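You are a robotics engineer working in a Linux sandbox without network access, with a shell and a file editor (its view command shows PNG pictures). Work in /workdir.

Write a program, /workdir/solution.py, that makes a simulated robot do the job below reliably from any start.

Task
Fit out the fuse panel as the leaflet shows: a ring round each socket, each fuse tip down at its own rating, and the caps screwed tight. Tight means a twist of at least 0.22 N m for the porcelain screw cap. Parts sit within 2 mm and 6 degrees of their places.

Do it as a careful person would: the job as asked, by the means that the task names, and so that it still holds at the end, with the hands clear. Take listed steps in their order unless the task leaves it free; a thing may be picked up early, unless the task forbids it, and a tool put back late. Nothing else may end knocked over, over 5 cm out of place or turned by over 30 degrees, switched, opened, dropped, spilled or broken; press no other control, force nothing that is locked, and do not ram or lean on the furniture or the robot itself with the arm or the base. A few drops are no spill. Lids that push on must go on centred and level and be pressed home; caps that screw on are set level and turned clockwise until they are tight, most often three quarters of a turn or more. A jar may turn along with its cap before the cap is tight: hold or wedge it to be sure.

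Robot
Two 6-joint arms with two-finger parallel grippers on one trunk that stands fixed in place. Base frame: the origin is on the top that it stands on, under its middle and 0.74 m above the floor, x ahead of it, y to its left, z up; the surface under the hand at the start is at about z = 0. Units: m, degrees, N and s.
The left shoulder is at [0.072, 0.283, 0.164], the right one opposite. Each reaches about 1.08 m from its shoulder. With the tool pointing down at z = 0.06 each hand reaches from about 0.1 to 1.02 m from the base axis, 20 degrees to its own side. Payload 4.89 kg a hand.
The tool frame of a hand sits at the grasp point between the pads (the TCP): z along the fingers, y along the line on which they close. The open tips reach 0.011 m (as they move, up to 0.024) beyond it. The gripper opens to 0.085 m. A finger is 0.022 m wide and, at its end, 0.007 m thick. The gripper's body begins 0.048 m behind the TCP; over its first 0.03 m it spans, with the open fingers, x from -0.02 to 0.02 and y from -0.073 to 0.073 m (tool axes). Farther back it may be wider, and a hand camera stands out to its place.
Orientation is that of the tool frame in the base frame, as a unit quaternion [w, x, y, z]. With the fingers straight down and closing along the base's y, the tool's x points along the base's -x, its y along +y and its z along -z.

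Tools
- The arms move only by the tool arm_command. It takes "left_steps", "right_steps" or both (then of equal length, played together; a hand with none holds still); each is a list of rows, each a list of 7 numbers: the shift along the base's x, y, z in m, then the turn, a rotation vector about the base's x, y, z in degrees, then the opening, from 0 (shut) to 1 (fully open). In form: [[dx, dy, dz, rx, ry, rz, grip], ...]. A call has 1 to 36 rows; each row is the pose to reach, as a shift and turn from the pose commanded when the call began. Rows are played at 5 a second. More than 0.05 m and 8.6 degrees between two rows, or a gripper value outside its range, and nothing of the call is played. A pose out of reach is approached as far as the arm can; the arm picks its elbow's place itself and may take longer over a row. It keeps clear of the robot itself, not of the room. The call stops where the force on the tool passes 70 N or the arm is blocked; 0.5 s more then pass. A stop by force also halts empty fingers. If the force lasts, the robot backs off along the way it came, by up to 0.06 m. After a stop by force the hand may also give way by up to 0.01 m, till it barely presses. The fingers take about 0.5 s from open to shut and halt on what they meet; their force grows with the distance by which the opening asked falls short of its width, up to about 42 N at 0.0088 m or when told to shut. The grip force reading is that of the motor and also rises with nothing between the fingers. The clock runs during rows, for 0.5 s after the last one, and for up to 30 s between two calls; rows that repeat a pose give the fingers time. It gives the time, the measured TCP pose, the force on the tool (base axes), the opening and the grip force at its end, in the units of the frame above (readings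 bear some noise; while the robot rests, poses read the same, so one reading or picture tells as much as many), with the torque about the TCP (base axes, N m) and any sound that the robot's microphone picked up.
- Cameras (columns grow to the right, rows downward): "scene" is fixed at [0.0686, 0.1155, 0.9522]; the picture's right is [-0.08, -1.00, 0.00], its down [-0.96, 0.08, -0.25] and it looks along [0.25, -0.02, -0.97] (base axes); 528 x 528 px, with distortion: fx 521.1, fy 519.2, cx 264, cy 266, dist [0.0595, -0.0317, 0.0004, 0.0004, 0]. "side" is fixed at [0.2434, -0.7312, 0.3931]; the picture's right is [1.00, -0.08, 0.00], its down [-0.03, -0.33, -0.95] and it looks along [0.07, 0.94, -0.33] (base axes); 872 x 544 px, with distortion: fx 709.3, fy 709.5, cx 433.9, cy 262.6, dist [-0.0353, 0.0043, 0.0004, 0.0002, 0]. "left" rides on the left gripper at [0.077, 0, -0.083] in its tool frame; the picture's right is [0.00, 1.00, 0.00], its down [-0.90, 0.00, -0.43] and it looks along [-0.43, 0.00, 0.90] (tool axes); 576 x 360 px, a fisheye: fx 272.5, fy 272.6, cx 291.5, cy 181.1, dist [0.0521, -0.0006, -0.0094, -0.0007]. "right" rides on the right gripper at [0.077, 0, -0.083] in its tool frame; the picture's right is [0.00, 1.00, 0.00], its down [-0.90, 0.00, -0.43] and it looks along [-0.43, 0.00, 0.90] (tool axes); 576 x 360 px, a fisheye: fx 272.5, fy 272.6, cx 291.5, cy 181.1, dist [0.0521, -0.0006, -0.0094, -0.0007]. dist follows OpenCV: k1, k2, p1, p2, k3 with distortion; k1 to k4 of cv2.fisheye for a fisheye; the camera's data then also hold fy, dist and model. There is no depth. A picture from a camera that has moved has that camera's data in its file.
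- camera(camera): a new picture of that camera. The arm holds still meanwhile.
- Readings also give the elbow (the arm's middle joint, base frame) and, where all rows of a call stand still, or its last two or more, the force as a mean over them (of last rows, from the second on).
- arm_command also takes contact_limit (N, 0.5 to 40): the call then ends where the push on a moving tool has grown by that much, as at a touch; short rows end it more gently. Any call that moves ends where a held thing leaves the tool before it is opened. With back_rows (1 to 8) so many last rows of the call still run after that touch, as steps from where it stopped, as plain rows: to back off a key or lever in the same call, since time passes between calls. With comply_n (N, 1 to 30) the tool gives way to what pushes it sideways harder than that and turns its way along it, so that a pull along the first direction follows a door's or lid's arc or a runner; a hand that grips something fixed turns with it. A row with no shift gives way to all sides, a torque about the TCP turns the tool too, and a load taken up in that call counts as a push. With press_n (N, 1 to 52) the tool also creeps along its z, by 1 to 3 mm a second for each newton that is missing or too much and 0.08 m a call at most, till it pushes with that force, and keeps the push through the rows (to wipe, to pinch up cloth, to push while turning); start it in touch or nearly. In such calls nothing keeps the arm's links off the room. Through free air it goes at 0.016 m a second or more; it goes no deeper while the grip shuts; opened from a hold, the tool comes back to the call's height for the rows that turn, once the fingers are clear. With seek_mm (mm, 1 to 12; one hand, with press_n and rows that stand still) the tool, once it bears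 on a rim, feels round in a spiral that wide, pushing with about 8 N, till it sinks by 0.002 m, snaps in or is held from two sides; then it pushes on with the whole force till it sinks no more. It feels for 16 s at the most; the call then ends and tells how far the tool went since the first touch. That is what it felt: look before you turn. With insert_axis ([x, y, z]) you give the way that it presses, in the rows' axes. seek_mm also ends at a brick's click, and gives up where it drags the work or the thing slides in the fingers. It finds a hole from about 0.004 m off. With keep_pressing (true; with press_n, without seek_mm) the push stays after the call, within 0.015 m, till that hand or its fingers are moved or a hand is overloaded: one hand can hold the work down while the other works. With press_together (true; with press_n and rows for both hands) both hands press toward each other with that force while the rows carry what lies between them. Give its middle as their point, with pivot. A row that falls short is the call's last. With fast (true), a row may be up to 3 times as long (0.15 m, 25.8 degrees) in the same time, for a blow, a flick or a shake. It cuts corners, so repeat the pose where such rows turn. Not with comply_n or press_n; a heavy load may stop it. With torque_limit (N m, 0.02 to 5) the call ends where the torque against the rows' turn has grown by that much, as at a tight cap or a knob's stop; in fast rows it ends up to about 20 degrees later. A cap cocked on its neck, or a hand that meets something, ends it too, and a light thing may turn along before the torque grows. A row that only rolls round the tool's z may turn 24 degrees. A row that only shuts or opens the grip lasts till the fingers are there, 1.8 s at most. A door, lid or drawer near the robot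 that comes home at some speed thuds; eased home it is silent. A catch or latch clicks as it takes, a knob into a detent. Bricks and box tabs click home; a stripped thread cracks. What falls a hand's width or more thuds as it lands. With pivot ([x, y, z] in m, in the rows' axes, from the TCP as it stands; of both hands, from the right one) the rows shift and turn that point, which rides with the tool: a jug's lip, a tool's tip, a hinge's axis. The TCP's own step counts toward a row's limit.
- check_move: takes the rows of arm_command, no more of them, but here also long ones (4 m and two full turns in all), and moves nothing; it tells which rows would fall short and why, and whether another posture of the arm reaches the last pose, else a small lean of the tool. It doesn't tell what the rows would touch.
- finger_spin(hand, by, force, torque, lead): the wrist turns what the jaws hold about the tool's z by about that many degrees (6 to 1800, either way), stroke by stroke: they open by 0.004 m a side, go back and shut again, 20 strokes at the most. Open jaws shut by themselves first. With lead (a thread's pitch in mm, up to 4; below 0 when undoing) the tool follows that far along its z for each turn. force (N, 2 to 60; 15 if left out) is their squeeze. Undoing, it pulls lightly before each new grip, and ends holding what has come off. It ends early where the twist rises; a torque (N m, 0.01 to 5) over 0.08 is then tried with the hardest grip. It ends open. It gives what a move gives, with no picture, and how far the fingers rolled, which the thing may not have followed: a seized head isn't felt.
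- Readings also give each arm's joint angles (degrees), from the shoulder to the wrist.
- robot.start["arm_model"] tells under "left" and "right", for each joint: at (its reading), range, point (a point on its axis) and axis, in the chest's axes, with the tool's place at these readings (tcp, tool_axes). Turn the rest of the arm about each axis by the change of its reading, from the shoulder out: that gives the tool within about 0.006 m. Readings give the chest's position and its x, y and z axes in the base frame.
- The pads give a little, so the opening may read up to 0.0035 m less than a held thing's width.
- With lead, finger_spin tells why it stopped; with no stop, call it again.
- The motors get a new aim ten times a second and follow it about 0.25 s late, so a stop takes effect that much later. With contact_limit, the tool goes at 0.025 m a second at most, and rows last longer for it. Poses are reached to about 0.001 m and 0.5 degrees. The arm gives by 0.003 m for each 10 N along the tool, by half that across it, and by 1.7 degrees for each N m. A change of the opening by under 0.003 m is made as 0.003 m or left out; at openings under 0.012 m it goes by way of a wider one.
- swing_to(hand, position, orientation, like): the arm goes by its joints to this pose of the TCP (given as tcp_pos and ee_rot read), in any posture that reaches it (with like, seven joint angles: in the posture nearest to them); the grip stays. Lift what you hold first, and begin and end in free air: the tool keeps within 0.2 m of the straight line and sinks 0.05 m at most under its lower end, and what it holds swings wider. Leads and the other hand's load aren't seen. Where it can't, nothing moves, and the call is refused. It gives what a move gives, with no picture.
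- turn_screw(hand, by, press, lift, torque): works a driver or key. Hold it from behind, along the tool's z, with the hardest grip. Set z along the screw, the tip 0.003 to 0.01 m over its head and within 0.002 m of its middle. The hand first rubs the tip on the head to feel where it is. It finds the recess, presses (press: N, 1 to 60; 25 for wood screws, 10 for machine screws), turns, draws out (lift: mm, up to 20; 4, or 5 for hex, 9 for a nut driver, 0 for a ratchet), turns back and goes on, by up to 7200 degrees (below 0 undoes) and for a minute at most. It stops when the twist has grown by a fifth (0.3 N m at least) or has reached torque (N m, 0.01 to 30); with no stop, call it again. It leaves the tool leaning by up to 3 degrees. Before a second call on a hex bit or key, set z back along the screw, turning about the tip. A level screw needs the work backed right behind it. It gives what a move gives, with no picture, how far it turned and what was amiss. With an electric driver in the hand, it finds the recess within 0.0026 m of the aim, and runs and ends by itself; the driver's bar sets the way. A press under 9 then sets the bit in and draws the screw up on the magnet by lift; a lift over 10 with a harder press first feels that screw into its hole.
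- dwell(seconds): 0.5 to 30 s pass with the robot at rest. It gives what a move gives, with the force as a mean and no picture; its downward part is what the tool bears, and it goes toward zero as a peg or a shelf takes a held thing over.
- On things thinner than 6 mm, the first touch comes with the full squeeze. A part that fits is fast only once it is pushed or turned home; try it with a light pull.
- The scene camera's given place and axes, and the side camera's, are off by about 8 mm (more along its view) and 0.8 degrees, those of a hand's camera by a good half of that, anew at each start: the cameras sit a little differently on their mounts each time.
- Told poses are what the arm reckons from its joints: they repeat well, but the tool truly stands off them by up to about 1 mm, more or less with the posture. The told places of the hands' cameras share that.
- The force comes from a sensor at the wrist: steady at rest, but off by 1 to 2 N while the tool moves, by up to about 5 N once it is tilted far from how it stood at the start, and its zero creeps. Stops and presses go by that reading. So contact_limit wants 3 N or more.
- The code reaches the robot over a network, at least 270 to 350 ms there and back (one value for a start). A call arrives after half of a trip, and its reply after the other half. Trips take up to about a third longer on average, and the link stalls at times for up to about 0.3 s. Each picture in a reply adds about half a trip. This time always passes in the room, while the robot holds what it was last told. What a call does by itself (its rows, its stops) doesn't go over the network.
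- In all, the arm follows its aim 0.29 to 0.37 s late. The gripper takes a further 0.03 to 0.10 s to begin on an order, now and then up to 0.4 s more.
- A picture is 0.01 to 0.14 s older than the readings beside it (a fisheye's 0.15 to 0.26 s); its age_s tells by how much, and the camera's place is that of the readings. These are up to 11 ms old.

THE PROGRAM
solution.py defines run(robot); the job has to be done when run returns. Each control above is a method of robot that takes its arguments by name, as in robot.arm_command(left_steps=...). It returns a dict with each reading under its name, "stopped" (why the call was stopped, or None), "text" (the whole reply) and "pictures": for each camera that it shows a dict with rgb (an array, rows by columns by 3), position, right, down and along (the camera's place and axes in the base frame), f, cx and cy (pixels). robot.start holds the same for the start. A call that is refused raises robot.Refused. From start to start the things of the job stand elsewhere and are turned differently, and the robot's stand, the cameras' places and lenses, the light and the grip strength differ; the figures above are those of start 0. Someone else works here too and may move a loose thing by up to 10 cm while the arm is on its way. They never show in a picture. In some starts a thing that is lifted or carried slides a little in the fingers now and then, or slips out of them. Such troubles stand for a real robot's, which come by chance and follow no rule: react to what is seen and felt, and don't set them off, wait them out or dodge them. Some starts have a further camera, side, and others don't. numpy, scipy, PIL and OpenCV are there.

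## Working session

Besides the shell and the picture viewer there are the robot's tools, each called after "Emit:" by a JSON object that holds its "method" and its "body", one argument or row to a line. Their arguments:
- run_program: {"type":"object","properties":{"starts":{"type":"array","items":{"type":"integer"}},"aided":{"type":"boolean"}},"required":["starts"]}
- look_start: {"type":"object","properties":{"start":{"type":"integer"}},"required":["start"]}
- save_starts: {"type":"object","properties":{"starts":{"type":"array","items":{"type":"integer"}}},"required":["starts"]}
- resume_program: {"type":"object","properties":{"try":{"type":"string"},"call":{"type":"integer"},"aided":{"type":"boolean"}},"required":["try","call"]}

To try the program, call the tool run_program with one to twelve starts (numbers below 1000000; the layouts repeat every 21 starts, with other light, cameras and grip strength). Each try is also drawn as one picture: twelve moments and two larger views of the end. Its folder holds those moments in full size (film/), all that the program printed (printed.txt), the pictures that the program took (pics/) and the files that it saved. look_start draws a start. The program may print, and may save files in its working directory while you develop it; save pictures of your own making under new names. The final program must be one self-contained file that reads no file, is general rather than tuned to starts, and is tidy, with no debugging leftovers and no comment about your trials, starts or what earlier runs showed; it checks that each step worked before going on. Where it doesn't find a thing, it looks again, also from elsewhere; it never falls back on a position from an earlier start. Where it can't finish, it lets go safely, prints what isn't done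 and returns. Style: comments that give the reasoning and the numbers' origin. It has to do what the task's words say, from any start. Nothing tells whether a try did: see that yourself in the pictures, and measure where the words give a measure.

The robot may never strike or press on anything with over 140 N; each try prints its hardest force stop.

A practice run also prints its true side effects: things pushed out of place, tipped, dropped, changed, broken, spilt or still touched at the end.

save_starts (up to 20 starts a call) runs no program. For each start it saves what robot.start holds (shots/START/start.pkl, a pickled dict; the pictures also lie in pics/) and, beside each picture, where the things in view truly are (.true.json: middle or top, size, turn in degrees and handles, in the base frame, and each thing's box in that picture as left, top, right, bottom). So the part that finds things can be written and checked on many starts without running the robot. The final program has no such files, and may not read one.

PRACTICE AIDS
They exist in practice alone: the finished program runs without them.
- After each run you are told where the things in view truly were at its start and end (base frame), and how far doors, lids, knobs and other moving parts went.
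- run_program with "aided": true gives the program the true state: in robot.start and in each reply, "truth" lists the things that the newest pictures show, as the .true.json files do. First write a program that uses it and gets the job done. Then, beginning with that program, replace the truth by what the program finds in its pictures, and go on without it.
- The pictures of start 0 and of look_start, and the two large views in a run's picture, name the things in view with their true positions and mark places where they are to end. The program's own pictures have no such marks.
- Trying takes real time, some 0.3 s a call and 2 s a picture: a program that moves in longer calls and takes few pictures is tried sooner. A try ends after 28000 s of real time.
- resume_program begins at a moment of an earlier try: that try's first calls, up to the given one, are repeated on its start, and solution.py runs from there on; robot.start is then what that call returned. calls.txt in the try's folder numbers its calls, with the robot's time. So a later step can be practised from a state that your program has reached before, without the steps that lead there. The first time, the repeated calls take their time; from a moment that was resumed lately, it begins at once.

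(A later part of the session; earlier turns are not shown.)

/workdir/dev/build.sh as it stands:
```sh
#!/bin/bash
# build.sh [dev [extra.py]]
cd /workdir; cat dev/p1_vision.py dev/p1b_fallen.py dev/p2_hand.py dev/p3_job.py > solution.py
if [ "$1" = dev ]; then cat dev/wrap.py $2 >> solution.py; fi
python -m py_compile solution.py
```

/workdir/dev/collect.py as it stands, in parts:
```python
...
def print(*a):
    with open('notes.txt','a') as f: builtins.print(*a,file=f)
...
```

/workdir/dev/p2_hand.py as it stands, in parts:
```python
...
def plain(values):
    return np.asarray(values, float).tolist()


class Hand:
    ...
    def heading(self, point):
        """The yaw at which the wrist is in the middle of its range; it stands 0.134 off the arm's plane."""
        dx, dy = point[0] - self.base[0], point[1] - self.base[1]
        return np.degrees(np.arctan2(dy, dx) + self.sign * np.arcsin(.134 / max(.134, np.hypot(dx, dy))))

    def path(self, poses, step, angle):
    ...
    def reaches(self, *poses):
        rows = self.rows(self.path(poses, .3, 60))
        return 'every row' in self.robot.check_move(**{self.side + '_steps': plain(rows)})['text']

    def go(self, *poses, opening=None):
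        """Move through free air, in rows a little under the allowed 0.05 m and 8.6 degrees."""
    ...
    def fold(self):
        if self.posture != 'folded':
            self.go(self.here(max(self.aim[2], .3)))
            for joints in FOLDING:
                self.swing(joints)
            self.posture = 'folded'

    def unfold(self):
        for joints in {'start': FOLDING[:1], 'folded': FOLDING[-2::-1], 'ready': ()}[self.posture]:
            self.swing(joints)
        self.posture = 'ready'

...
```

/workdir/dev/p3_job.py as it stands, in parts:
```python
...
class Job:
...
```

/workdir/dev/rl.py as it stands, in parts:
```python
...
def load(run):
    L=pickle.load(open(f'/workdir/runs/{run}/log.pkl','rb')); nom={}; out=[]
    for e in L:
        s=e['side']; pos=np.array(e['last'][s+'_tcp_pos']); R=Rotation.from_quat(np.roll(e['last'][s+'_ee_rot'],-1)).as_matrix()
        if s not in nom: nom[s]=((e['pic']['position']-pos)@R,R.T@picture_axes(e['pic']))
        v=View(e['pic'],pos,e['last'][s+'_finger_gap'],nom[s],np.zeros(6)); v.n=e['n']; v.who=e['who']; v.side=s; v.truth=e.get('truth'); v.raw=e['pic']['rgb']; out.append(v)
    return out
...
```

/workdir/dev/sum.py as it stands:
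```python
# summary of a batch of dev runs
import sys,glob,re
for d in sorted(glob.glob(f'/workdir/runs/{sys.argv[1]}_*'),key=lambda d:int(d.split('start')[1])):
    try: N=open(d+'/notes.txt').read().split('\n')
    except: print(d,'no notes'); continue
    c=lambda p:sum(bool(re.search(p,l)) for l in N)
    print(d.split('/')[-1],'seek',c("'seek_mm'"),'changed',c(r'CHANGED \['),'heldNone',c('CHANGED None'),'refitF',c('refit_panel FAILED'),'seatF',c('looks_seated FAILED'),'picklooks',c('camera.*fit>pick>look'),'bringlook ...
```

Emit:
{"method": "run_program", "body": {
  "starts": [0,1,2,3]
}}

```text
start 0: the program ran to its end; ended at 1211 s after 564 calls; force stops 0; side effects: none; picture: runs/018_start0/film.png
truly, at the start (base frame, m): fuse panel middle [0.285, -0.012, 0.027], turned 132.0 degrees; porcelain ring middle [0.145, 0.229, 0.01], turned 35.0 degrees; ten amp fuse middle [0.311, 0.194, 0.029], turned -90.0 degrees; porcelain ring middle [0.311, 0.266, 0.014], turned -90.0 degrees; twenty amp fuse middle [0.381, 0.194, 0.029], turned -90.0 degrees; porcelain ring middle [0.381, 0.266, 0.014], turned -90.0 degrees; twenty-five amp fuse middle [0.241, 0.194, 0.029], turned -90.0 degrees; porcelain screw cap middle [0.236, -0.218, 0.025], turned 85.0 degrees; porcelain screw cap middle [0.306, -0.223, 0.025], turned 85.0 degrees; porcelain screw cap middle [0.376, -0.229, 0.025], turned 85.0 degrees; fuse panel leaflet middle [0.557, -0.009, 0.133], turned -92.0 degrees; box of crimp lugs middle [0.738, -0.015, 0.2], turned -91.0 degrees; box of crimp lugs middle [0.738, -0.016, 0.16], turned -90.0 degrees; box of terminals middle [0.748, -0.169, 0.215], turned -90.0 degrees; box of terminals middle [0.748, -0.167, 0.165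], turned -91.0 degrees; box of wood screws middle [0.733, 0.126, 0.17], turned -91.0 degrees
truly, at the end (base frame, m): fuse panel middle [0.284, -0.011, 0.027], turned 133.0 degrees; porcelain ring middle [0.336, -0.069, 0.042], turned -33.0 degrees; ten amp fuse middle [0.337, -0.069, 0.041], turned -99.0 degrees; porcelain ring middle [0.284, -0.012, 0.042], turned -107.0 degrees; twenty amp fuse middle [0.284, -0.011, 0.041], turned -123.0 degrees; porcelain ring middle [0.232, 0.046, 0.042], turned -152.0 degrees; twenty-five amp fuse middle [0.231, 0.046, 0.041], turned -157.0 degrees; porcelain screw cap middle [0.337, -0.069, 0.063], turned -108.0 degrees; porcelain screw cap middle [0.231, 0.046, 0.063], turned -117.0 degrees; porcelain screw cap middle [0.284, -0.011, 0.063], turned 46.0 degrees; fuse tray middle [0.311, 0.23, 0.014], turned -90.0 degrees; fuse panel leaflet middle [0.557, -0.009, 0.133], turned -92.0 degrees; fuse cap tray middle [0.306, -0.223, 0.006], turned -95.0 degrees
Socket 3: test drop ring.
Socket 3: the right arm was stopped: stopped in row 4 (right hand): the held thing left the tool; the commanded pose is now the measured one.
Socket 1: test drop fuse.
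The 10 A fuse has fallen over and is stood up again.
Socket 3: test drop fuse.
The 25 A fuse has fallen over and is stood up again.
Socket 2: test drop cap.
Socket 3: test drop cap.
The cap has fallen over and is stood up again.
All three sockets have their ring, their fuse and a tight cap.

start 1: the program ran to its end; ended at 658 s after 278 calls; force stops 0; side effects: none; picture: runs/018_start1/film.png
truly, at the start (base frame, m): fuse panel middle [0.267, 0.0, 0.027], turned 32.0 degrees; porcelain ring middle [0.145, 0.273, 0.01], turned 24.0 degrees; ten amp fuse middle [0.311, 0.194, 0.029], turned -90.0 degrees; porcelain ring middle [0.311, 0.266, 0.014], turned -90.0 degrees; twenty amp fuse middle [0.381, 0.194, 0.029], turned -90.0 degrees; porcelain ring middle [0.381, 0.266, 0.014], turned -90.0 degrees; twenty-five amp fuse middle [0.241, 0.194, 0.029], turned -90.0 degrees; porcelain screw cap middle [0.237, -0.215, 0.025], turned 88.0 degrees; porcelain screw cap middle [0.307, -0.218, 0.025], turned 88.0 degrees; porcelain screw cap middle [0.377, -0.221, 0.025], turned 88.0 degrees; box of crimp lugs middle [0.738, 0.417, 0.16], turned -91.0 degrees; box of wood screws middle [0.733, 0.544, 0.23], turned -91.0 degrees; box of terminals middle [0.748, 0.265, 0.165], turned -89.0 degrees; box of wood screws middle [0.733, 0.545, 0.17], turned -90.0 degrees; box of crimp lugs middle [0.832, 0.416, 0.2], turned -89.0 degrees; box of crimp lugs middle [0.832, 0.414, 0.16], turned -89.0 degrees
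truly, at the end (base frame, m): fuse panel middle [0.266, 0.002, 0.027], turned 32.0 degrees; porcelain ring middle [0.2, -0.039, 0.042], turned -70.0 degrees; ten amp fuse middle [0.199, -0.039, 0.041], turned -68.0 degrees; porcelain ring middle [0.332, 0.043, 0.042], turned -71.0 degrees; twenty amp fuse middle [0.266, 0.002, 0.041], turned -71.0 degrees; porcelain ring middle [0.266, 0.001, 0.042], turned -88.0 degrees; twenty-five amp fuse middle [0.332, 0.043, 0.041], turned -72.0 degrees; porcelain screw cap middle [0.332, 0.043, 0.063], turned 96.0 degrees; porcelain screw cap middle [0.2, -0.039, 0.063], turned 126.0 degrees; porcelain screw cap middle [0.266, 0.002, 0.063], turned 126.0 degrees; fuse panel leaflet middle [0.558, 0.003, 0.133], turned -88.0 degrees; fuse tray middle [0.311, 0.231, 0.014], turned -90.0 degrees; fuse cap tray middle [0.307, -0.218, 0.006], turned -92.0 degrees; box of crimp lugs middle [0.738, -0.015, 0.2], turned -91.0 degrees; box of wood screws middle [0.733, 0.126, 0.17], turned -91.0 degrees; box of crimp lugs middle [0.738, -0.016, 0.16], turned -90.0 degrees
Socket 2: test drop ring.
Socket 3: test drop ring.
Socket 1: test drop fuse.
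Socket 1: test drop cap.
Socket 2: test drop cap.
All three sockets have their ring, their fuse and a tight cap.

start 2: the program ran to its end; ended at 1001 s after 461 calls; force stops 0; side effects: none; picture: runs/018_start2/film.png
truly, at the start (base frame, m): fuse panel middle [0.293, -0.026, 0.027], turned -108.0 degrees; porcelain ring middle [0.148, 0.255, 0.01], turned -37.0 degrees; ten amp fuse middle [0.311, 0.194, 0.029], turned -90.0 degrees; porcelain ring middle [0.311, 0.266, 0.014], turned -90.0 degrees; twenty amp fuse middle [0.381, 0.194, 0.029], turned -90.0 degrees; porcelain ring middle [0.381, 0.266, 0.014], turned -90.0 degrees; twenty-five amp fuse middle [0.241, 0.194, 0.029], turned -90.0 degrees; porcelain screw cap middle [0.241, -0.23, 0.025], turned 90.0 degrees; porcelain screw cap middle [0.311, -0.23, 0.025], turned 90.0 degrees; porcelain screw cap middle [0.381, -0.23, 0.025], turned 90.0 degrees; box of terminals middle [0.748, 0.265, 0.165], turned -89.0 degrees; box of crimp lugs middle [0.738, 0.417, 0.16], turned -91.0 degrees; box of terminals middle [0.748, -0.169, 0.215], turned -90.0 degrees; box of crimp lugs middle [0.738, -0.015, 0.2], turned -91.0 degrees; box of wood screws middle [0.733, 0.544, 0.23], turned -91.0 degrees; box of terminals middle [0.748, -0.167, 0.165], turned -91.0 degrees
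truly, at the end (base frame, m): fuse panel middle [0.291, -0.025, 0.027], turned -108.0 degrees; porcelain ring middle [0.268, -0.099, 0.042], turned -95.0 degrees; ten amp fuse middle [0.316, 0.049, 0.041], turned -63.0 degrees; porcelain ring middle [0.316, 0.05, 0.042], turned -48.0 degrees; twenty amp fuse middle [0.291, -0.025, 0.041], turned -18.0 degrees; porcelain ring middle [0.291, -0.024, 0.042], turned -48.0 degrees; twenty-five amp fuse middle [0.268, -0.099, 0.041], turned -32.0 degrees; porcelain screw cap middle [0.315, 0.05, 0.063], turned -52.0 degrees; porcelain screw cap middle [0.267, -0.099, 0.063], turned -75.0 degrees; porcelain screw cap middle [0.291, -0.025, 0.063], turned -17.0 degrees; fuse cap tray middle [0.311, -0.23, 0.006], turned -90.0 degrees; fuse panel leaflet middle [0.553, -0.036, 0.133], turned -88.0 degrees; fuse tray middle [0.308, 0.233, 0.014], turned -91.0 degrees
Socket 1: the right arm was stopped: stopped in row 4 (right hand): the held thing left the tool; the commanded pose is now the measured one.
Socket 3: test drop ring.
Socket 1: test drop fuse.
Socket 1: the 10 A fuse could not be taken.
Socket 2: test drop cap.
Socket 3: test drop cap.
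The cap has fallen over and is stood up again.
All three sockets have their ring, their fuse and a tight cap.

start 3: the program ran to its end; ended at 134 s after 204 calls; force stops 0; side effects: none; picture: runs/018_start3/film.png
truly, at the start (base frame, m): fuse panel middle [0.284, 0.045, 0.027], turned 176.0 degrees; porcelain ring middle [0.185, 0.329, 0.01], turned 17.0 degrees; ten amp fuse middle [0.311, 0.194, 0.029], turned -90.0 degrees; porcelain ring middle [0.311, 0.266, 0.014], turned -90.0 degrees; twenty amp fuse middle [0.381, 0.194, 0.029], turned -90.0 degrees; porcelain ring middle [0.381, 0.266, 0.014], turned -90.0 degrees; twenty-five amp fuse middle [0.241, 0.194, 0.029], turned -90.0 degrees; porcelain screw cap middle [0.245, -0.181, 0.025], turned 83.0 degrees; porcelain screw cap middle [0.315, -0.189, 0.025], turned 83.0 degrees; porcelain screw cap middle [0.384, -0.197, 0.025], turned 83.0 degrees; box of crimp lugs middle [0.738, -0.015, 0.2], turned -91.0 degrees; fuse panel leaflet middle [0.552, 0.009, 0.133], turned -93.0 degrees; box of crimp lugs middle [0.738, -0.016, 0.16], turned -90.0 degrees; box of terminals middle [0.748, -0.169, 0.215], turned -90.0 degrees; box of wood screws middle [0.733, 0.126, 0.17], turned -91.0 degrees; box of terminals middle [0.748, -0.167, 0.165], turned -91.0 degrees
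truly, at the end (base frame, m): fuse panel middle [0.284, 0.045, 0.027], turned 176.0 degrees; porcelain ring middle [0.155, 0.34, 0.01], turned 10.0 degrees; ten amp fuse middle [0.311, 0.194, 0.029], turned -90.0 degrees; porcelain ring middle [0.362, 0.04, 0.042], turned -124.0 degrees; twenty amp fuse middle [0.381, 0.194, 0.029], turned -90.0 degrees; porcelain ring middle [0.381, 0.266, 0.014], turned -90.0 degrees; twenty-five amp fuse middle [0.241, 0.194, 0.029], turned -90.0 degrees; porcelain screw cap middle [0.245, -0.181, 0.025], turned 83.0 degrees; porcelain screw cap middle [0.315, -0.189, 0.025], turned 83.0 degrees; porcelain screw cap middle [0.384, -0.197, 0.025], turned 83.0 degrees; fuse panel leaflet middle [0.552, 0.009, 0.133], turned -93.0 degrees; fuse tray middle [0.311, 0.23, 0.014], turned -90.0 degrees; fuse cap tray middle [0.315, -0.189, 0.006], turned -97.0 degrees; box of crimp lugs middle [0.738, -0.015, 0.2], turned -91.0 degrees; box of wood screws middle [0.733, 0.126, 0.17], turned -91.0 degrees; box of crimp lugs middle [0.738, -0.016, 0.16], turned -90.0 degrees
Socket 1: test drop ring.
Socket 2: the ring is out of reach.
Socket 2: the ring is out of reach.
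Socket 2: the ring is out of reach.
Socket 2: the ring is out of reach.
Socket 2: the ring is out of reach.
Giving up: the ring could not be fitted.
Not done: ring in socket 2, ring in socket 3, fuse in socket 1, fuse in socket 2, fuse in socket 3, cap in socket 1, cap in socket 2, cap in socket 3
```

```bash
cd /workdir && python dev/sum.py 018 | cut -c1-200; echo; awk '/DROP fuse red/{f=1} f' runs/018_start0/notes.txt | grep -v "lookouts\|# note $" | cut -c1-190 | head -62
```

```text
018_start0 seek 1 changed 0 heldNone 0 refitF 0 seatF 0 picklooks 0 bringlooks 9 seatlooks 9 cal 2 tw ['0.52', '0.35', '0.36'] REF 0 | Socket 3: test drop ring. Socket 3: the right arm was stopped: st
018_start1 seek 1 changed 0 heldNone 0 refitF 0 seatF 0 picklooks 0 bringlooks 9 seatlooks 9 cal 2 tw ['0.38', '0.35', '0.36'] REF 0 | Socket 2: test drop ring. Socket 3: test drop ring. Socket 1: tes
018_start2 seek 2 changed 8 heldNone 3 refitF 0 seatF 0 picklooks 0 bringlooks 10 seatlooks 9 cal 2 tw ['0.45', '0.53', '0.41'] REF 0 | Socket 1: the right arm was stopped: stopped in row 4 (right han
018_start3 seek 0 changed 0 heldNone 0 refitF 0 seatF 0 picklooks 0 bringlooks 1 seatlooks 1 cal 1 tw [] REF 0 | Socket 1: test drop ring. Socket 2: the ring is out of reach. Socket 2: the ring is out

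DROP fuse red
110 t186 r fit>recover>go [313.5 200.6 144.8] yaw -20 gap 84.8 F [0.2, 0.3, 0.4] Mz 0.0    
   # note red[338.7   0.4  50. ] blue[293.   50.1  50. ] yellow[241.5 193.7  54. ] blue[381.2 194.2  54. ]
115 t194 r pick2>pick>go [3.393e+02 3.000e-01 1.164e+02] yaw 40 gap 40.4 F [0.2, 0.1, 0.6] Mz 0.02    
116 camera pick2>pick>look
   # note yellow[241.2 196.5  50. ] blue[380. 194.  54.] cap[ 376.4 -228.7   46. ] cap[ 306.8 -223.    46. ] cap[ 237.3 -217.7   46. ]
   # note yellow[241.2 193.5  54. ] blue[381.1 193.8  54. ] cap[ 307.5 -223.3   46. ]
   # note cap[ 376.1 -229.3   46. ] cap[ 306.5 -223.8   46. ] cap[ 236.9 -218.4   46. ]
   # note yellow[240.6 193.9  54. ] blue[379.9 194.2  54. ] cap[ 237.4 -216.9   46. ]
   # note yellow[241.5 197.6  50. ] cap[ 375.9 -228.9   46. ] cap[ 306.4 -223.3   46. ] cap[ 236.6 -217.7   46. ]
   # note yellow[241.7 194.   54. ] blue[381.3 194.3  54. ]
   # note cap[ 375.8 -228.8   46. ] cap[ 306.  -223.4   46. ] cap[ 236.4 -218.    46. ]
   # note blue[382.1 194.3  54. ]
   # note cap[ 375.3 -229.3   46. ] cap[ 305.8 -224.    46. ]
   # note yellow[242.  194.1  54. ] blue[381.5 194.7  54. ]
   # note cap[ 375.2 -228.7   46. ] cap[ 305.5 -223.5   46. ] cap[ 236.1 -218.1   46. ]
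   # likely_spots [244.2 170.2] [352.4  -5.2] [240.8 137.6] [331.4 391.4] [139.2 559.4] [153.4 420.9] [162.  527.4]
155 t264 r rescue>look_round>go [243.6 170.1 125.3] yaw 60 gap 85.3 F [0.6, -0.5, -0.6] Mz 0.0    
156 camera rescue>look_round>look
   # note yellow[241.1 193.8  54. ]
158 t268 r rescue>look_round>go [244.5 169.9 125.2] yaw 0 gap 85.3 F [0.6, -0.1, 0.1] Mz 0.01    
159 camera rescue>look_round>look
   # note yellow[241.6 193.7  54. ]
161 t273 r rescue>look_round>go [244.6 169.8 125. ] yaw -60 gap 85.3 F [0.3, 0.2, 0.2] Mz -0.01    
162 camera rescue>look_round>look
   # note yellow[241.6 193.5  54. ]
   # find_fallen [242.4 166.6  18.6] axis [ 0.95  0.3  -0.11]
   # find_clearing [ 0.51 -0.44  0.  ]
168 t286 r g>take_fallen>go [240.9 165.8  76. ] yaw -73 gap 66.4 F [0.3, 0.0, -0.2] Mz 0.01    
169 t289 r g>take_fallen>feel [241.4 166.5  36.4] yaw -73 gap 66.4 F [0.5, -0.1, 0.2] Mz -0.01 {'contact_limit': 4}   
170 t291 r g>take_fallen>jaws [241.6 166.8  37. ] yaw -73 gap 50.4 F [0.5, 0.0, 2.6] Mz -0.01    
171 t293 r g>take_fallen>go [241.5 166.6 145. ] yaw -73 gap 50.4 F [0.6, -0.4, -1.4] Mz -0.01    
   # take_fallen [  0.4   0.  -18.4] axis [-0.  1. -0.]
173 t299 r rescue>set_down>go [ 510.  -439.8   43.7] yaw -180 gap 50.4 F [0.2, -0.3, -0.4] Mz 0.0    
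174 t301 r rescue>set_down>feel [ 510.5 -439.9   32.8] yaw -180 gap 50.4 F [1.2, -0.3, 0.8] Mz 0.02 {'contact_limit': 3} stopped in row 5 (right hand): the force on the tool changed  
175 t302 r set_down>let_go>jaws [ 510.4 -439.8   32.7] yaw -180 gap 58.8 F [0.5, -0.2, 0.3] Mz 0.0    
176 t304 r set_down>let_go>go [ 510.5 -439.8  127.7] yaw -180 gap 58.8 F [0.7, -0.1, 0.0] Mz 0.0    
177 t306 r rescue>set_down>go [ 510.4 -439.8  127.8] yaw 180 gap 58.8 F [0.8, -0.3, 0.2] Mz -0.01    
179 t314 r rescue>look_round>go [ 510.4 -440.1  125. ] yaw 60 gap 84.8 F [0.5, -0.3, 0.1] Mz 0.0    
180 camera rescue>look_round>look
182 t318 r rescue>look_round>go [ 510.3 -440.1  124.8] yaw 0 gap 84.8 F [0.5, -0.1, 0.3] Mz 0.01    
183 camera rescue>look_round>look
185 t323 r rescue>look_round>go [ 510.2 -440.1  124.7] yaw -60 gap 84.8 F [0.6, 0.1, 0.3] Mz 0.0    
186 camera rescue>look_round>look
   # find_fallen [ 545.9 -438.3   11. ] axis [ 0.04 -1.   -0.01]
188 t328 r g>take_fallen>go [ 546.5 -457.1   66.4] yaw -88 gap 37.6 F [-0.1, -1.9, -0.5] Mz -0.01    
189 t331 r g>take_fallen>feel [ 546.6 -456.9   26.1] yaw -88 gap 37.6 F [-0.4, -1.5, 0.0] Mz -0.04 {'contact_limit': 4}   
190 t333 r g>take_fallen>jaws [ 546.6 -457.    26.4] yaw -88 gap 20.8 F [-0.2, -1.3, 1.0] Mz -0.02    
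191 t335 r g>take_fallen>go [ 546.3 -457.3  145. ] yaw -88 gap 20.8 F [-0.1, -1.7, -0.7] Mz -0.01    
   # take_fallen [ -0.2   0.  -24.3] axis [0.65 0.   0.76]
193 t340 r rescue>set_down>go [ 509.7 -424.6   58.6] yaw -90 gap 20.8 F [0.5, 0.1, 0.2] Mz -0.04    
194 t342 r rescue>set_down>feel [ 510.  -424.7   44.3] yaw -90 gap 20.8 F [0.8, 0.2, 1.8] Mz -0.05 {'contact_limit': 3} stopped in row 5 (right hand): the force on the tool changed  
195 t343 r set_down>let_go>jaws [ 509.9 -424.7   44.3] yaw -90 gap 37.6 F [0.8, 0.2, 0.7] Mz -0.08    
196 t345 r set_down>let_go>go [ 509.7 -424.6  127.9] yaw -90 gap 37.6 F [0.7, 0.4, 0.2] Mz -0.08    
197 t348 r rescue>set_down>go [ 510.  -424.6  127.7] yaw -90 gap 37.6 F [1.0, -0.2, -0.2] Mz 0.0    
199 t354 r rescue>look_round>go [ 510.1 -440.1  124.8] yaw 60 gap 85.3 F [0.8, -0.3, -0.1] Mz -0.01    
200 camera rescue>look_round>look
   # note red[ 510. -441.   50.]
202 t358 r rescue>look_round>go [ 510.2 -440.   124.7] yaw -0 gap 85.3 F [0.5, -0.3, 0.1] Mz 0.01    
203 camera rescue>look_round>look
   # note red[ 510.1 -440.9   50. ]
205 t362 r rescue>look_round>go [ 510.  -439.9  125.1] yaw -60 gap 85.3 F [0.4, -0.4, -0.3] Mz 0.01    
```

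```bash
cd /workdir && awk '/DROP fuse red/{f=1} f' runs/018_start2/notes.txt | grep -v "camera" | cut -c1-170 | head -50; echo ....; grep "check" runs/018_start3/notes.txt | cut -c1-330 | sort -k3 | uniq -f 2 | head -8
```

```text
DROP fuse red
113 t189 r fit>recover>go [305.3 192.4 145.3] yaw 10 gap 84.8 F [-0.1, -0.1, 0.1] Mz 0.0    
115 t191 r choose>lookouts>go [259.7 199.7 240.6] yaw 30 gap 84.8 F [0.1, -0.4, 0.0] Mz 0.01    
   # note blue[236.   -6.1  50. ] yellow[241.1 193.9  54. ] red[303.8 194.4  54. ] blue[380.8 194.   54. ]
118 t196 r pick2>pick>go [303.9 194.2 120.2] yaw 20 gap 40.5 F [-0.3, 0.0, 0.3] Mz 0.01    
   # note yellow[241.2 193.8  54. ] blue[380.8 194.1  54. ] red[304.3 194.4  54. ]
120 t198 r pick>take>go [304.3 194.5  90.4] yaw 20 gap 40.5 F [0.4, -0.2, 0.3] Mz 0.01    
   # stands_at NOT THERE
122 t200 r pick>take>go [304.6 194.2 120.4] yaw 20 gap 40.5 F [-0.4, 0.0, 0.2] Mz 0.0    
124 t204 r pick2>pick>go [304.6 194.6 120.3] yaw -40 gap 40.5 F [-0.2, -0.3, 0.4] Mz 0.01    
   # note red[304.1 193.2  54. ] yellow[241.1 193.7  54. ]
126 t206 r pick>take>go [303.7 193.   90.8] yaw -40 gap 40.5 F [0.2, 0.4, 0.5] Mz 0.02    
   # stands_at ok
128 t209 r pick>take>feel [304.  193.2  60.5] yaw -40 gap 40.5 F [-0.1, -0.4, 0.6] Mz 0.0 {'contact_limit': 5}   
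   # find_held fuse [ 0.1  0.  -6.5 -0. ] CHANGED [ -2.2   0.   -3.2 -18.7]
130 t212 r pick>take>go [304.  193.4 120.7] yaw -40 gap 40.5 F [0.0, -0.3, -0.2] Mz -0.01    
132 t215 r pick2>pick>go [304.  193.3 120.6] yaw -90 gap 40.5 F [0.1, -0.2, 0.1] Mz 0.01    
   # note red[303.3 193.1  54. ] yellow[241.  194.1  54. ] blue[381.4 194.4  54. ]
134 t218 r pick>take>go [303.3 192.4  90.2] yaw -90 gap 40.5 F [-0.4, -0.7, 0.3] Mz 0.01    
   # stands_at ok
136 t220 r pick>take>feel [303.4 193.1  60.4] yaw -90 gap 40.5 F [0.1, -0.7, 0.6] Mz 0.02 {'contact_limit': 5}   
   # find_held fuse [-0.  -0.  -6.4 -0.1] CHANGED [ -2.8   0.   -3.4 -25.6]
138 t223 r pick>take>go [303.2 192.8 120.5] yaw -90 gap 40.5 F [0.0, -0.1, -0.6] Mz -0.01    
140 t229 r pick2>pick>go [303.  193.4 120.5] yaw 50 gap 40.5 F [0.3, -0.8, 0.6] Mz 0.02    
   # note yellow[240.9 194.1  54. ] red[303.9 195.2  54. ]
142 t231 r pick>take>go [304.2 195.1  90.5] yaw 50 gap 40.5 F [-0.3, -0.4, 0.7] Mz 0.02    
   # stands_at ok
144 t234 r pick>take>feel [304.3 195.4  60.7] yaw 50 gap 40.5 F [-0.1, -0.5, 0.7] Mz 0.02 {'contact_limit': 5}   
   # find_held fuse [-0.4  0.  -6.7 -0.1] CHANGED None
146 t237 r pick>take>go [304.2 195.  120.8] yaw 50 gap 40.5 F [-0.1, 0.1, -0.4] Mz 0.0    
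148 t240 r pick2>pick>go [303.7 195.2 120.5] yaw -10 gap 40.5 F [-0.1, -0.3, 0.3] Mz 0.01    
   # note yellow[241.1 193.9  54. ] red[304.3 193.9  54. ] blue[381.1 194.2  54. ]
150 t243 r pick>take>go [303.8 193.3  90.7] yaw -10 gap 40.5 F [-0.1, -0.3, 0.7] Mz 0.02    
   # stands_at ok
152 t246 r pick>take>feel [304.  194.2  60.2] yaw -10 gap 40.5 F [0.3, -0.1, 0.4] Mz 0.01 {'contact_limit': 5}   
   # find_held fuse [ 0.4 -0.  -6.2 -0.1] CHANGED [ -5.9   0.    2.1 -25.9]
154 t248 r pick>take>go [303.9 194.1 120. ] yaw -10 gap 40.5 F [0.3, -0.2, -0.1] Mz 0.0    
156 t252 r pick2>pick>go [304.1 194.4 120.4] yaw -60 gap 40.5 F [0.0, -0.1, 0.3] Mz 0.01    
   # note yellow[241. 194.  54.] red[303.8 193.2  54. ] blue[381.3 194.3  54. ]
158 t254 r pick>take>go [304.3 193.4  90.3] yaw -60 gap 40.5 F [0.3, -0.4, 0.5] Mz 0.01    
   # stands_at ok
160 t257 r pick>take>feel [304.  193.1  60.2] yaw -60 gap 40.5 F [-0.5, -0.5, 1.1] Mz 0.0 {'contact_limit': 5}   
   # find_held fuse [-0.2 -0.  -6.2 -0.1] CHANGED [ -2.7   0.   -2.9 -22.2]
162 t259 r pick>take>go [303.6 192.9 120.2] yaw -60 gap 40.5 F [0.1, -0.1, -0.3] Mz -0.01    
164 t265 r pick2>pick>go [303.6 193.  120.5] yaw 70 gap 40.5 F [0.0, 0.2, 1.0] Mz 0.01    
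   # note yellow[240.8 194.1  54. ] red[303.3 195.4  54. ] blue[381.1 194.2  54. ]
166 t267 r pick>take>go [303.6 195.5  90.3] yaw 70 gap 40.5 F [-0.2, -0.2, 0.5] Mz 0.01    
   # stands_at ok
168 t270 r pick>take>feel [303.5 195.7  60.6] yaw 70 gap 40.5 F [0.0, -0.1, 0.2] Mz 0.01 {'contact_limit': 5}   
   # find_held fuse [-0.3  0.  -6.6  0.1] CHANGED None
....
108 check pick>grasp_pose>reaches right hand would fall short: row 3, 4 (row 3: the arm would meet the other arm; short by 0.005 m and 1.0 degrees; no clear posture reaches the last pose from here)
120 check pick>grasp_pose>reaches right hand would fall short: row 3, 4 (row 3: the arm would meet the other arm; short by 0.008 m and 2.0 degrees; no clear posture reaches the last pose from here)
122 check pick>grasp_pose>reaches right hand would fall short: row 3, 4 (row 3: the arm would meet the other arm; short by 0.014 m and 3.0 degrees; no clear posture reaches the last pose from here)
107 check pick>grasp_pose>reaches right hand would fall short: row 3, 4 (row 3: the arm would meet the other arm; short by 0.018 m and 2.0 degrees; no clear posture reaches the last pose from here)
102 check pick>grasp_pose>reaches right hand would fall short: row 3, 4 (row 3: the arm would meet the other arm; short by 0.018 m and 3.0 degrees; no clear posture reaches the last pose from here)
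101 check pick>grasp_pose>reaches right hand would fall short: row 4 (row 4: the arm would meet the other arm; short by 0.072 m and 0.0 degrees; no clear posture reaches the last pose from here)
160 check pick>grasp_pose>reaches right hand would fall short: row 4 (row 4: the arm would meet the other arm; short by 0.081 m and 0.0 degrees; no clear posture reaches the last pose from here; it does with the tool turned by [27.0, -13.0, -2.0] degrees about the
129 check pick>grasp_pose>reaches right hand would fall short: row 4 (row 4: the arm would meet the other arm; short by 0.082 m and 0.0 degrees; no clear posture reaches the last pose from here; it does with the tool turned by [27.0, -13.0, -2.0] degrees about the
```

```bash
cd /workdir && cat > dev/x_reach.py <<'E'

def experiment(robot):
    job=Job(robot); robot=robot.r
    for hand in job.hands:
        job.hands[hand is job.hands[0]].fold(); hand.unfold(); hand.robot=robot; s=-hand.sign
        hand.go([.26,.2*s,.2,0,0]); print(hand.side)
        for y in ((.3,.34,.38,.42) if s>0 else (.34,.42)):
            for x in (.12,.16,.2,.24):
                if np.hypot(x-.072,y-.283)<.08: continue
                res=None
                for pitch in (0,-12,-24,-36):
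                    ok=[yaw for yaw in range(-270,271,30) if abs(yaw-hand.heading([x,y*s]))<155 and (pitch==0 or np.cos(np.radians(yaw-150*s))>0)
                        and hand.reaches([x,y*s,.145,yaw,pitch],[x,y*s,.03,yaw,pitch])]
                    if ok: res=pitch,ok; break
                print(x,y,res)
        hand.go([.3,0,.3,0,0])
    hand=job.hands[1]
    print('own',[(r,hand.reaches([.072+r*.8,.283+r*.6,.145,90,0],[.072+r*.8,.283+r*.6,.03,90,0])) for r in (.16,.2,.24,.28,.32)])
E
dev/build.sh dev dev/x_reach.py
```

```text
(no output)
```

Emit:
{"method": "run_program", "body": {
  "starts": [3],
  "aided": true
}}

```text
start 3: the program ran to its end; ended at 156 s after 365 calls; force stops 0; side effects: none; picture: runs/019_start3/film.png
truly, at the start (base frame, m): fuse panel middle [0.284, 0.045, 0.027], turned 176.0 degrees; porcelain ring middle [0.185, 0.329, 0.01], turned 17.0 degrees; ten amp fuse middle [0.311, 0.194, 0.029], turned -90.0 degrees; porcelain ring middle [0.311, 0.266, 0.014], turned -90.0 degrees; twenty amp fuse middle [0.381, 0.194, 0.029], turned -90.0 degrees; porcelain ring middle [0.381, 0.266, 0.014], turned -90.0 degrees; twenty-five amp fuse middle [0.241, 0.194, 0.029], turned -90.0 degrees; porcelain screw cap middle [0.245, -0.181, 0.025], turned 83.0 degrees; porcelain screw cap middle [0.315, -0.189, 0.025], turned 83.0 degrees; porcelain screw cap middle [0.384, -0.197, 0.025], turned 83.0 degrees; box of crimp lugs middle [0.738, -0.015, 0.2], turned -91.0 degrees; fuse panel leaflet middle [0.552, 0.009, 0.133], turned -93.0 degrees; box of crimp lugs middle [0.738, -0.016, 0.16], turned -90.0 degrees; box of terminals middle [0.748, -0.169, 0.215], turned -90.0 degrees; box of wood screws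 middle [0.733, 0.126, 0.17], turned -91.0 degrees; box of terminals middle [0.748, -0.167, 0.165], turned -91.0 degrees
truly, at the end (base frame, m): fuse panel middle [0.284, 0.045, 0.027], turned 176.0 degrees; porcelain ring middle [0.185, 0.329, 0.01], turned 17.0 degrees; ten amp fuse middle [0.311, 0.194, 0.029], turned -90.0 degrees; porcelain ring middle [0.311, 0.266, 0.014], turned -90.0 degrees; twenty amp fuse middle [0.381, 0.194, 0.029], turned -90.0 degrees; porcelain ring middle [0.381, 0.266, 0.014], turned -90.0 degrees; twenty-five amp fuse middle [0.241, 0.194, 0.029], turned -90.0 degrees; porcelain screw cap middle [0.245, -0.181, 0.025], turned 83.0 degrees; porcelain screw cap middle [0.315, -0.189, 0.025], turned 83.0 degrees; porcelain screw cap middle [0.384, -0.197, 0.025], turned 83.0 degrees; fuse panel leaflet middle [0.552, 0.009, 0.133], turned -93.0 degrees; fuse cap tray middle [0.315, -0.189, 0.006], turned -97.0 degrees; fuse tray middle [0.311, 0.23, 0.014], turned -90.0 degrees
right
0.16 0.3 (0, [0, 90, 120, 150, 180])
0.2 0.3 (0, [-60, -30, 0, 30, 60, 90, 120, 150, 180, 210])
0.24 0.3 (0, [-60, -30, 0, 30, 60, 90, 120, 150, 180, 210])
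0.16 0.34 (-12, [120, 150])
0.2 0.34 (0, [0, 30, 120, 150, 180, 210])
0.24 0.34 (0, [-60, -30, 0, 30, 60, 90, 120, 150, 180, 210])
0.12 0.38 None
0.16 0.38 None
0.2 0.38 (0, [150, 180])
0.24 0.38 (0, [-60, 0, 30, 60, 90, 120, 150, 180, 210])
0.12 0.42 None
0.16 0.42 None
0.2 0.42 (-12, [150])
0.24 0.42 (0, [90, 120, 150, 180])
left
0.16 0.34 (-12, [-150, -120])
0.2 0.34 (0, [-180, -150, -120, 0])
0.24 0.34 (0, [-210, -180, -150, -120, -90, -60, -30, 0, 30, 60])
0.12 0.42 None
0.16 0.42 None
0.2 0.42 (-12, [-150])
0.24 0.42 (0, [-180, -150, -120, -90])
own [(0.16, False), (0.2, False), (0.24, False), (0.28, False), (0.32, True)]
```

```bash
cd /workdir && cat > dev/x_reach.py <<'E'

def experiment(robot):
    job=Job(robot); robot=robot.r; hand=job.hands[0]
    job.hands[1].fold(); hand.unfold(); hand.robot=robot
    hand.go([.28,.3,.2,150,0],opening=.06)
    for x,y in ((.155,.34),(.15,.38),(.13,.37)):
        for yaw in (90,120,150,180,200):
            row=[]
            for pitch in (-6,-12,-20,-30,-40):
                rows=hand.rows(hand.path([[x,y,.145,yaw,pitch],[x,y,.035,yaw,pitch]],.3,60)); t=robot.check_move(right_steps=plain(rows))['text']
                row.append('ok' if 'every row' in t else t[t.find('(row')+1:t.find(' and ')].replace('the arm would','').replace('short by',''))
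            print(x,y,yaw,row)
E
dev/build.sh dev dev/x_reach.py
```

```text
(no output)
```

Emit:
{"method": "run_program", "body": {
  "starts": [3],
  "aided": true
}}

```text
start 3: the program ran to its end; ended at 41 s after 82 calls; force stops 0; side effects: none; picture: runs/020_start3/film.png
truly, at the start (base frame, m): fuse panel middle [0.284, 0.045, 0.027], turned 176.0 degrees; porcelain ring middle [0.185, 0.329, 0.01], turned 17.0 degrees; ten amp fuse middle [0.311, 0.194, 0.029], turned -90.0 degrees; porcelain ring middle [0.311, 0.266, 0.014], turned -90.0 degrees; twenty amp fuse middle [0.381, 0.194, 0.029], turned -90.0 degrees; porcelain ring middle [0.381, 0.266, 0.014], turned -90.0 degrees; twenty-five amp fuse middle [0.241, 0.194, 0.029], turned -90.0 degrees; porcelain screw cap middle [0.245, -0.181, 0.025], turned 83.0 degrees; porcelain screw cap middle [0.315, -0.189, 0.025], turned 83.0 degrees; porcelain screw cap middle [0.384, -0.197, 0.025], turned 83.0 degrees; box of crimp lugs middle [0.738, -0.015, 0.2], turned -91.0 degrees; fuse panel leaflet middle [0.552, 0.009, 0.133], turned -93.0 degrees; box of crimp lugs middle [0.738, -0.016, 0.16], turned -90.0 degrees; box of terminals middle [0.748, -0.169, 0.215], turned -90.0 degrees; box of wood screws middle [0.733, 0.126, 0.17], turned -91.0 degrees; box of terminals middle [0.748, -0.167, 0.165], turned -91.0 degrees
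truly, at the end (base frame, m): fuse panel middle [0.284, 0.045, 0.027], turned 176.0 degrees; porcelain ring middle [0.185, 0.329, 0.01], turned 17.0 degrees; ten amp fuse middle [0.311, 0.194, 0.029], turned -90.0 degrees; porcelain ring middle [0.311, 0.266, 0.014], turned -90.0 degrees; twenty amp fuse middle [0.381, 0.194, 0.029], turned -90.0 degrees; porcelain ring middle [0.381, 0.266, 0.014], turned -90.0 degrees; twenty-five amp fuse middle [0.241, 0.194, 0.029], turned -90.0 degrees; porcelain screw cap middle [0.245, -0.181, 0.025], turned 83.0 degrees; porcelain screw cap middle [0.315, -0.189, 0.025], turned 83.0 degrees; porcelain screw cap middle [0.384, -0.197, 0.025], turned 83.0 degrees; fuse tray middle [0.311, 0.23, 0.014], turned -90.0 degrees; orange work t-shirt middle [0.273, 0.519, 0.04], its own corners (two of the hem, then the upper outer ends) [[0.151, 0.522, 0.002], [0.282, 0.531, 0.002], [0.175, 0.406, 0.009], [0.187, 0.583, 0.001]], the middle of its top edge [0.388, 0.493, 0.005], 14% lying open; fuse panel leaflet middle [0.552, 0.009, 0.133], turned -93.0 degrees
;  0.057 m", "row 2:  meet the robot's body;  0.057 m", "row 2:  meet the robot's body;  0.055 m", "row 2:  meet the robot's body;  0.053 m"]
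0.155 0.34 200 ['row 1:  meet the other arm;  0.015 m', 'row 1:  meet the other arm;  0.013 m', 'row 1:  meet the other arm;  0.01 m', 'row 1:  meet the other arm;  0.007 m', 'row 2:  meet the other arm;  0.003 m']
0.15 0.38 90 ['row 2:  meet the other arm;  0.03 m', 'row 2:  meet the other arm;  0.028 m', 'row 2:  meet the other arm;  0.025 m', 'row 2:  meet the other arm;  0.025 m', 'row 2:  meet the other arm;  0.025 m']
0.15 0.38 120 ['row 1:  meet the other arm;  0.013 m', 'row 1:  meet the other arm;  0.01 m', 'row 1:  meet the other arm;  0.012 m', 'row 1:  meet the other arm;  0.015 m', 'row 1:  meet the other arm;  0.017 m']
0.15 0.38 150 ['row 1:  meet the other arm;  0.011 m', 'row 2:  meet the other arm;  0.11 m', 'row 2:  meet the other arm;  0.086 m', "row 2:  meet the robot's body;  0.064 m", "row 2:  meet the robot's body;  0.064 m"]
0.15 0.38 180 ['row 1:  meet the other arm;  0.015 m', 'row 1:  meet the other arm;  0.013 m', 'row 1:  meet the other arm;  0.009 m', 'row 1:  meet the other arm;  0.012 m', 'row 1:  meet the other arm;  0.015 m']
0.15 0.38 200 ['row 1:  meet the other arm;  0.03 m', 'row 1:  meet the other arm;  0.028 m', 'row 1:  meet the other arm;  0.026 m', 'row 1:  meet the other arm;  0.021 m', 'row 2:  meet the other arm;  0.023 m']
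0.13 0.37 90 ['row 2:  meet the other arm;  0.033 m', 'row 2:  meet the other arm;  0.031 m', 'row 2:  meet the other arm;  0.033 m', 'row 2:  meet the other arm;  0.034 m', 'row 2:  meet the other arm;  0.035 m']
0.13 0.37 120 ['row 1:  meet the other arm;  0.02 m', 'row 1:  meet the other arm;  0.016 m', 'row 1:  meet the other arm;  0.019 m', 'row 1:  meet the other arm;  0.022 m', 'row 1:  meet the other arm;  0.023 m']
0.13 0.37 150 ['row 1:  meet the other arm;  0.02 m', 'row 1:  meet the other arm;  0.01 m', 'row 1:  meet the other arm;  0.01 m', 'row 1:  meet the other arm;  0.012 m', 'row 1:  meet the other arm;  0.015 m']
0.13 0.37 180 ['row 1:  meet the other arm;  0.033 m', 'row 1:  meet the other arm;  0.03 m', 'row 1:  meet the other arm;  0.026 m', 'row 1:  meet the other arm;  0.028 m', 'row 1:  meet the other arm;  0.03 m']
0.13 0.37 200 ['row 1:  meet the other arm;  0.045 m', 'row 1:  meet the other arm;  0.044 m', 'row 1:  meet the other arm;  0.04 m', 'row 1:  meet the other arm;  0.037 m', 'row 2:  meet the other arm;  0.037 m']
```

```bash
cd /workdir && head -c 900 runs/020_start3/printed.txt; python - <<'E'
import pickle,numpy as np
np.set_printoptions(precision=3,suppress=True)
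s=pickle.load(open('shots/0/start.pkl','rb'))
for k,v in s['arm_model']['left'].items(): print(k,np.array(v).tolist())
E
ls runs/020_start3/film
```

```text
0.155 0.34 90 ['row 3:  meet the other arm;  0.092 m', "row 3:  meet the robot's body;  0.063 m", "row 3:  meet the robot's body;  0.063 m", "row 3:  meet the robot's body;  0.064 m", "row 3:  meet the robot's body;  0.064 m"]
0.155 0.34 120 ['row 2:  meet the other arm;  0.076 m', "row 2:  meet the robot's body;  0.058 m", "row 2:  meet the robot's body;  0.057 m", "row 2:  meet the robot's body;  0.055 m", "row 2:  meet the robot's body;  0.053 m"]
0.155 0.34 150 ['row 2:  meet the other arm;  0.079 m', 'ok', 'ok', 'ok', 'ok']
0.155 0.34 180 ["row 2:  meet the robot's body;  0.014 m", "row 2:  meet the robot's body;  0.057 m", "row 2:  meet the robot's body;  0.057 m", "row 2:  meet the robot's body;  0.055 m", "row 2:  meet the robot's body;  0.053 m"]
0.155 0.34 200 ['row 1:  meet the other arm;  0.015 m', 'row 1:  meet the other arm;  0.013 m', 'row 1:  meet the other arm;  0.01 m',at [-5.18, -13.68, 0.0, 109.7, 96.02, 89.97, -5.18]
range [[-170.0, 170.0], [-95.0, 112.0], [0.0, 0.0], [2.0, 164.0], [-66.0, 273.0], [-170.0, 170.0], [-175.0, 175.0]]
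point [[0.06, 0.42, 0.0], [0.0725, 0.2826, 0.0], [0.0725, 0.2826, 0.0], [-0.0395, 0.404, 0.413], [0.3488, 0.4391, 0.3719], [0.3602, 0.3127, 0.3719], [0.4598, 0.3216, 0.2719]]
axis [[0.0, 0.0, -1.0], [-0.0903, 0.9959, 0.0], [0.0, 0.0, 0.0], [-0.0903, 0.9959, 0.0], [0.0903, -0.9959, 0.0], [0.9959, 0.0903, 0.0001], [-0.0002, 0.0005, 1.0]]
slides [False, False, False, False, False, False, False]
tcp [0.4599, 0.3216, 0.1299]
tool_axes [[-1.0, 0.0, -0.0002], [0.0, 1.0, -0.0005], [0.0002, -0.0005, -1.0]]
00_0s.png
01_7s.png
02_7s.png
03_16s.png
04_21s.png
05_21s.png
06_27s.png
07_27s.png
08_32s.png
09_37s.png
10_37s.png
11_41s.png
```

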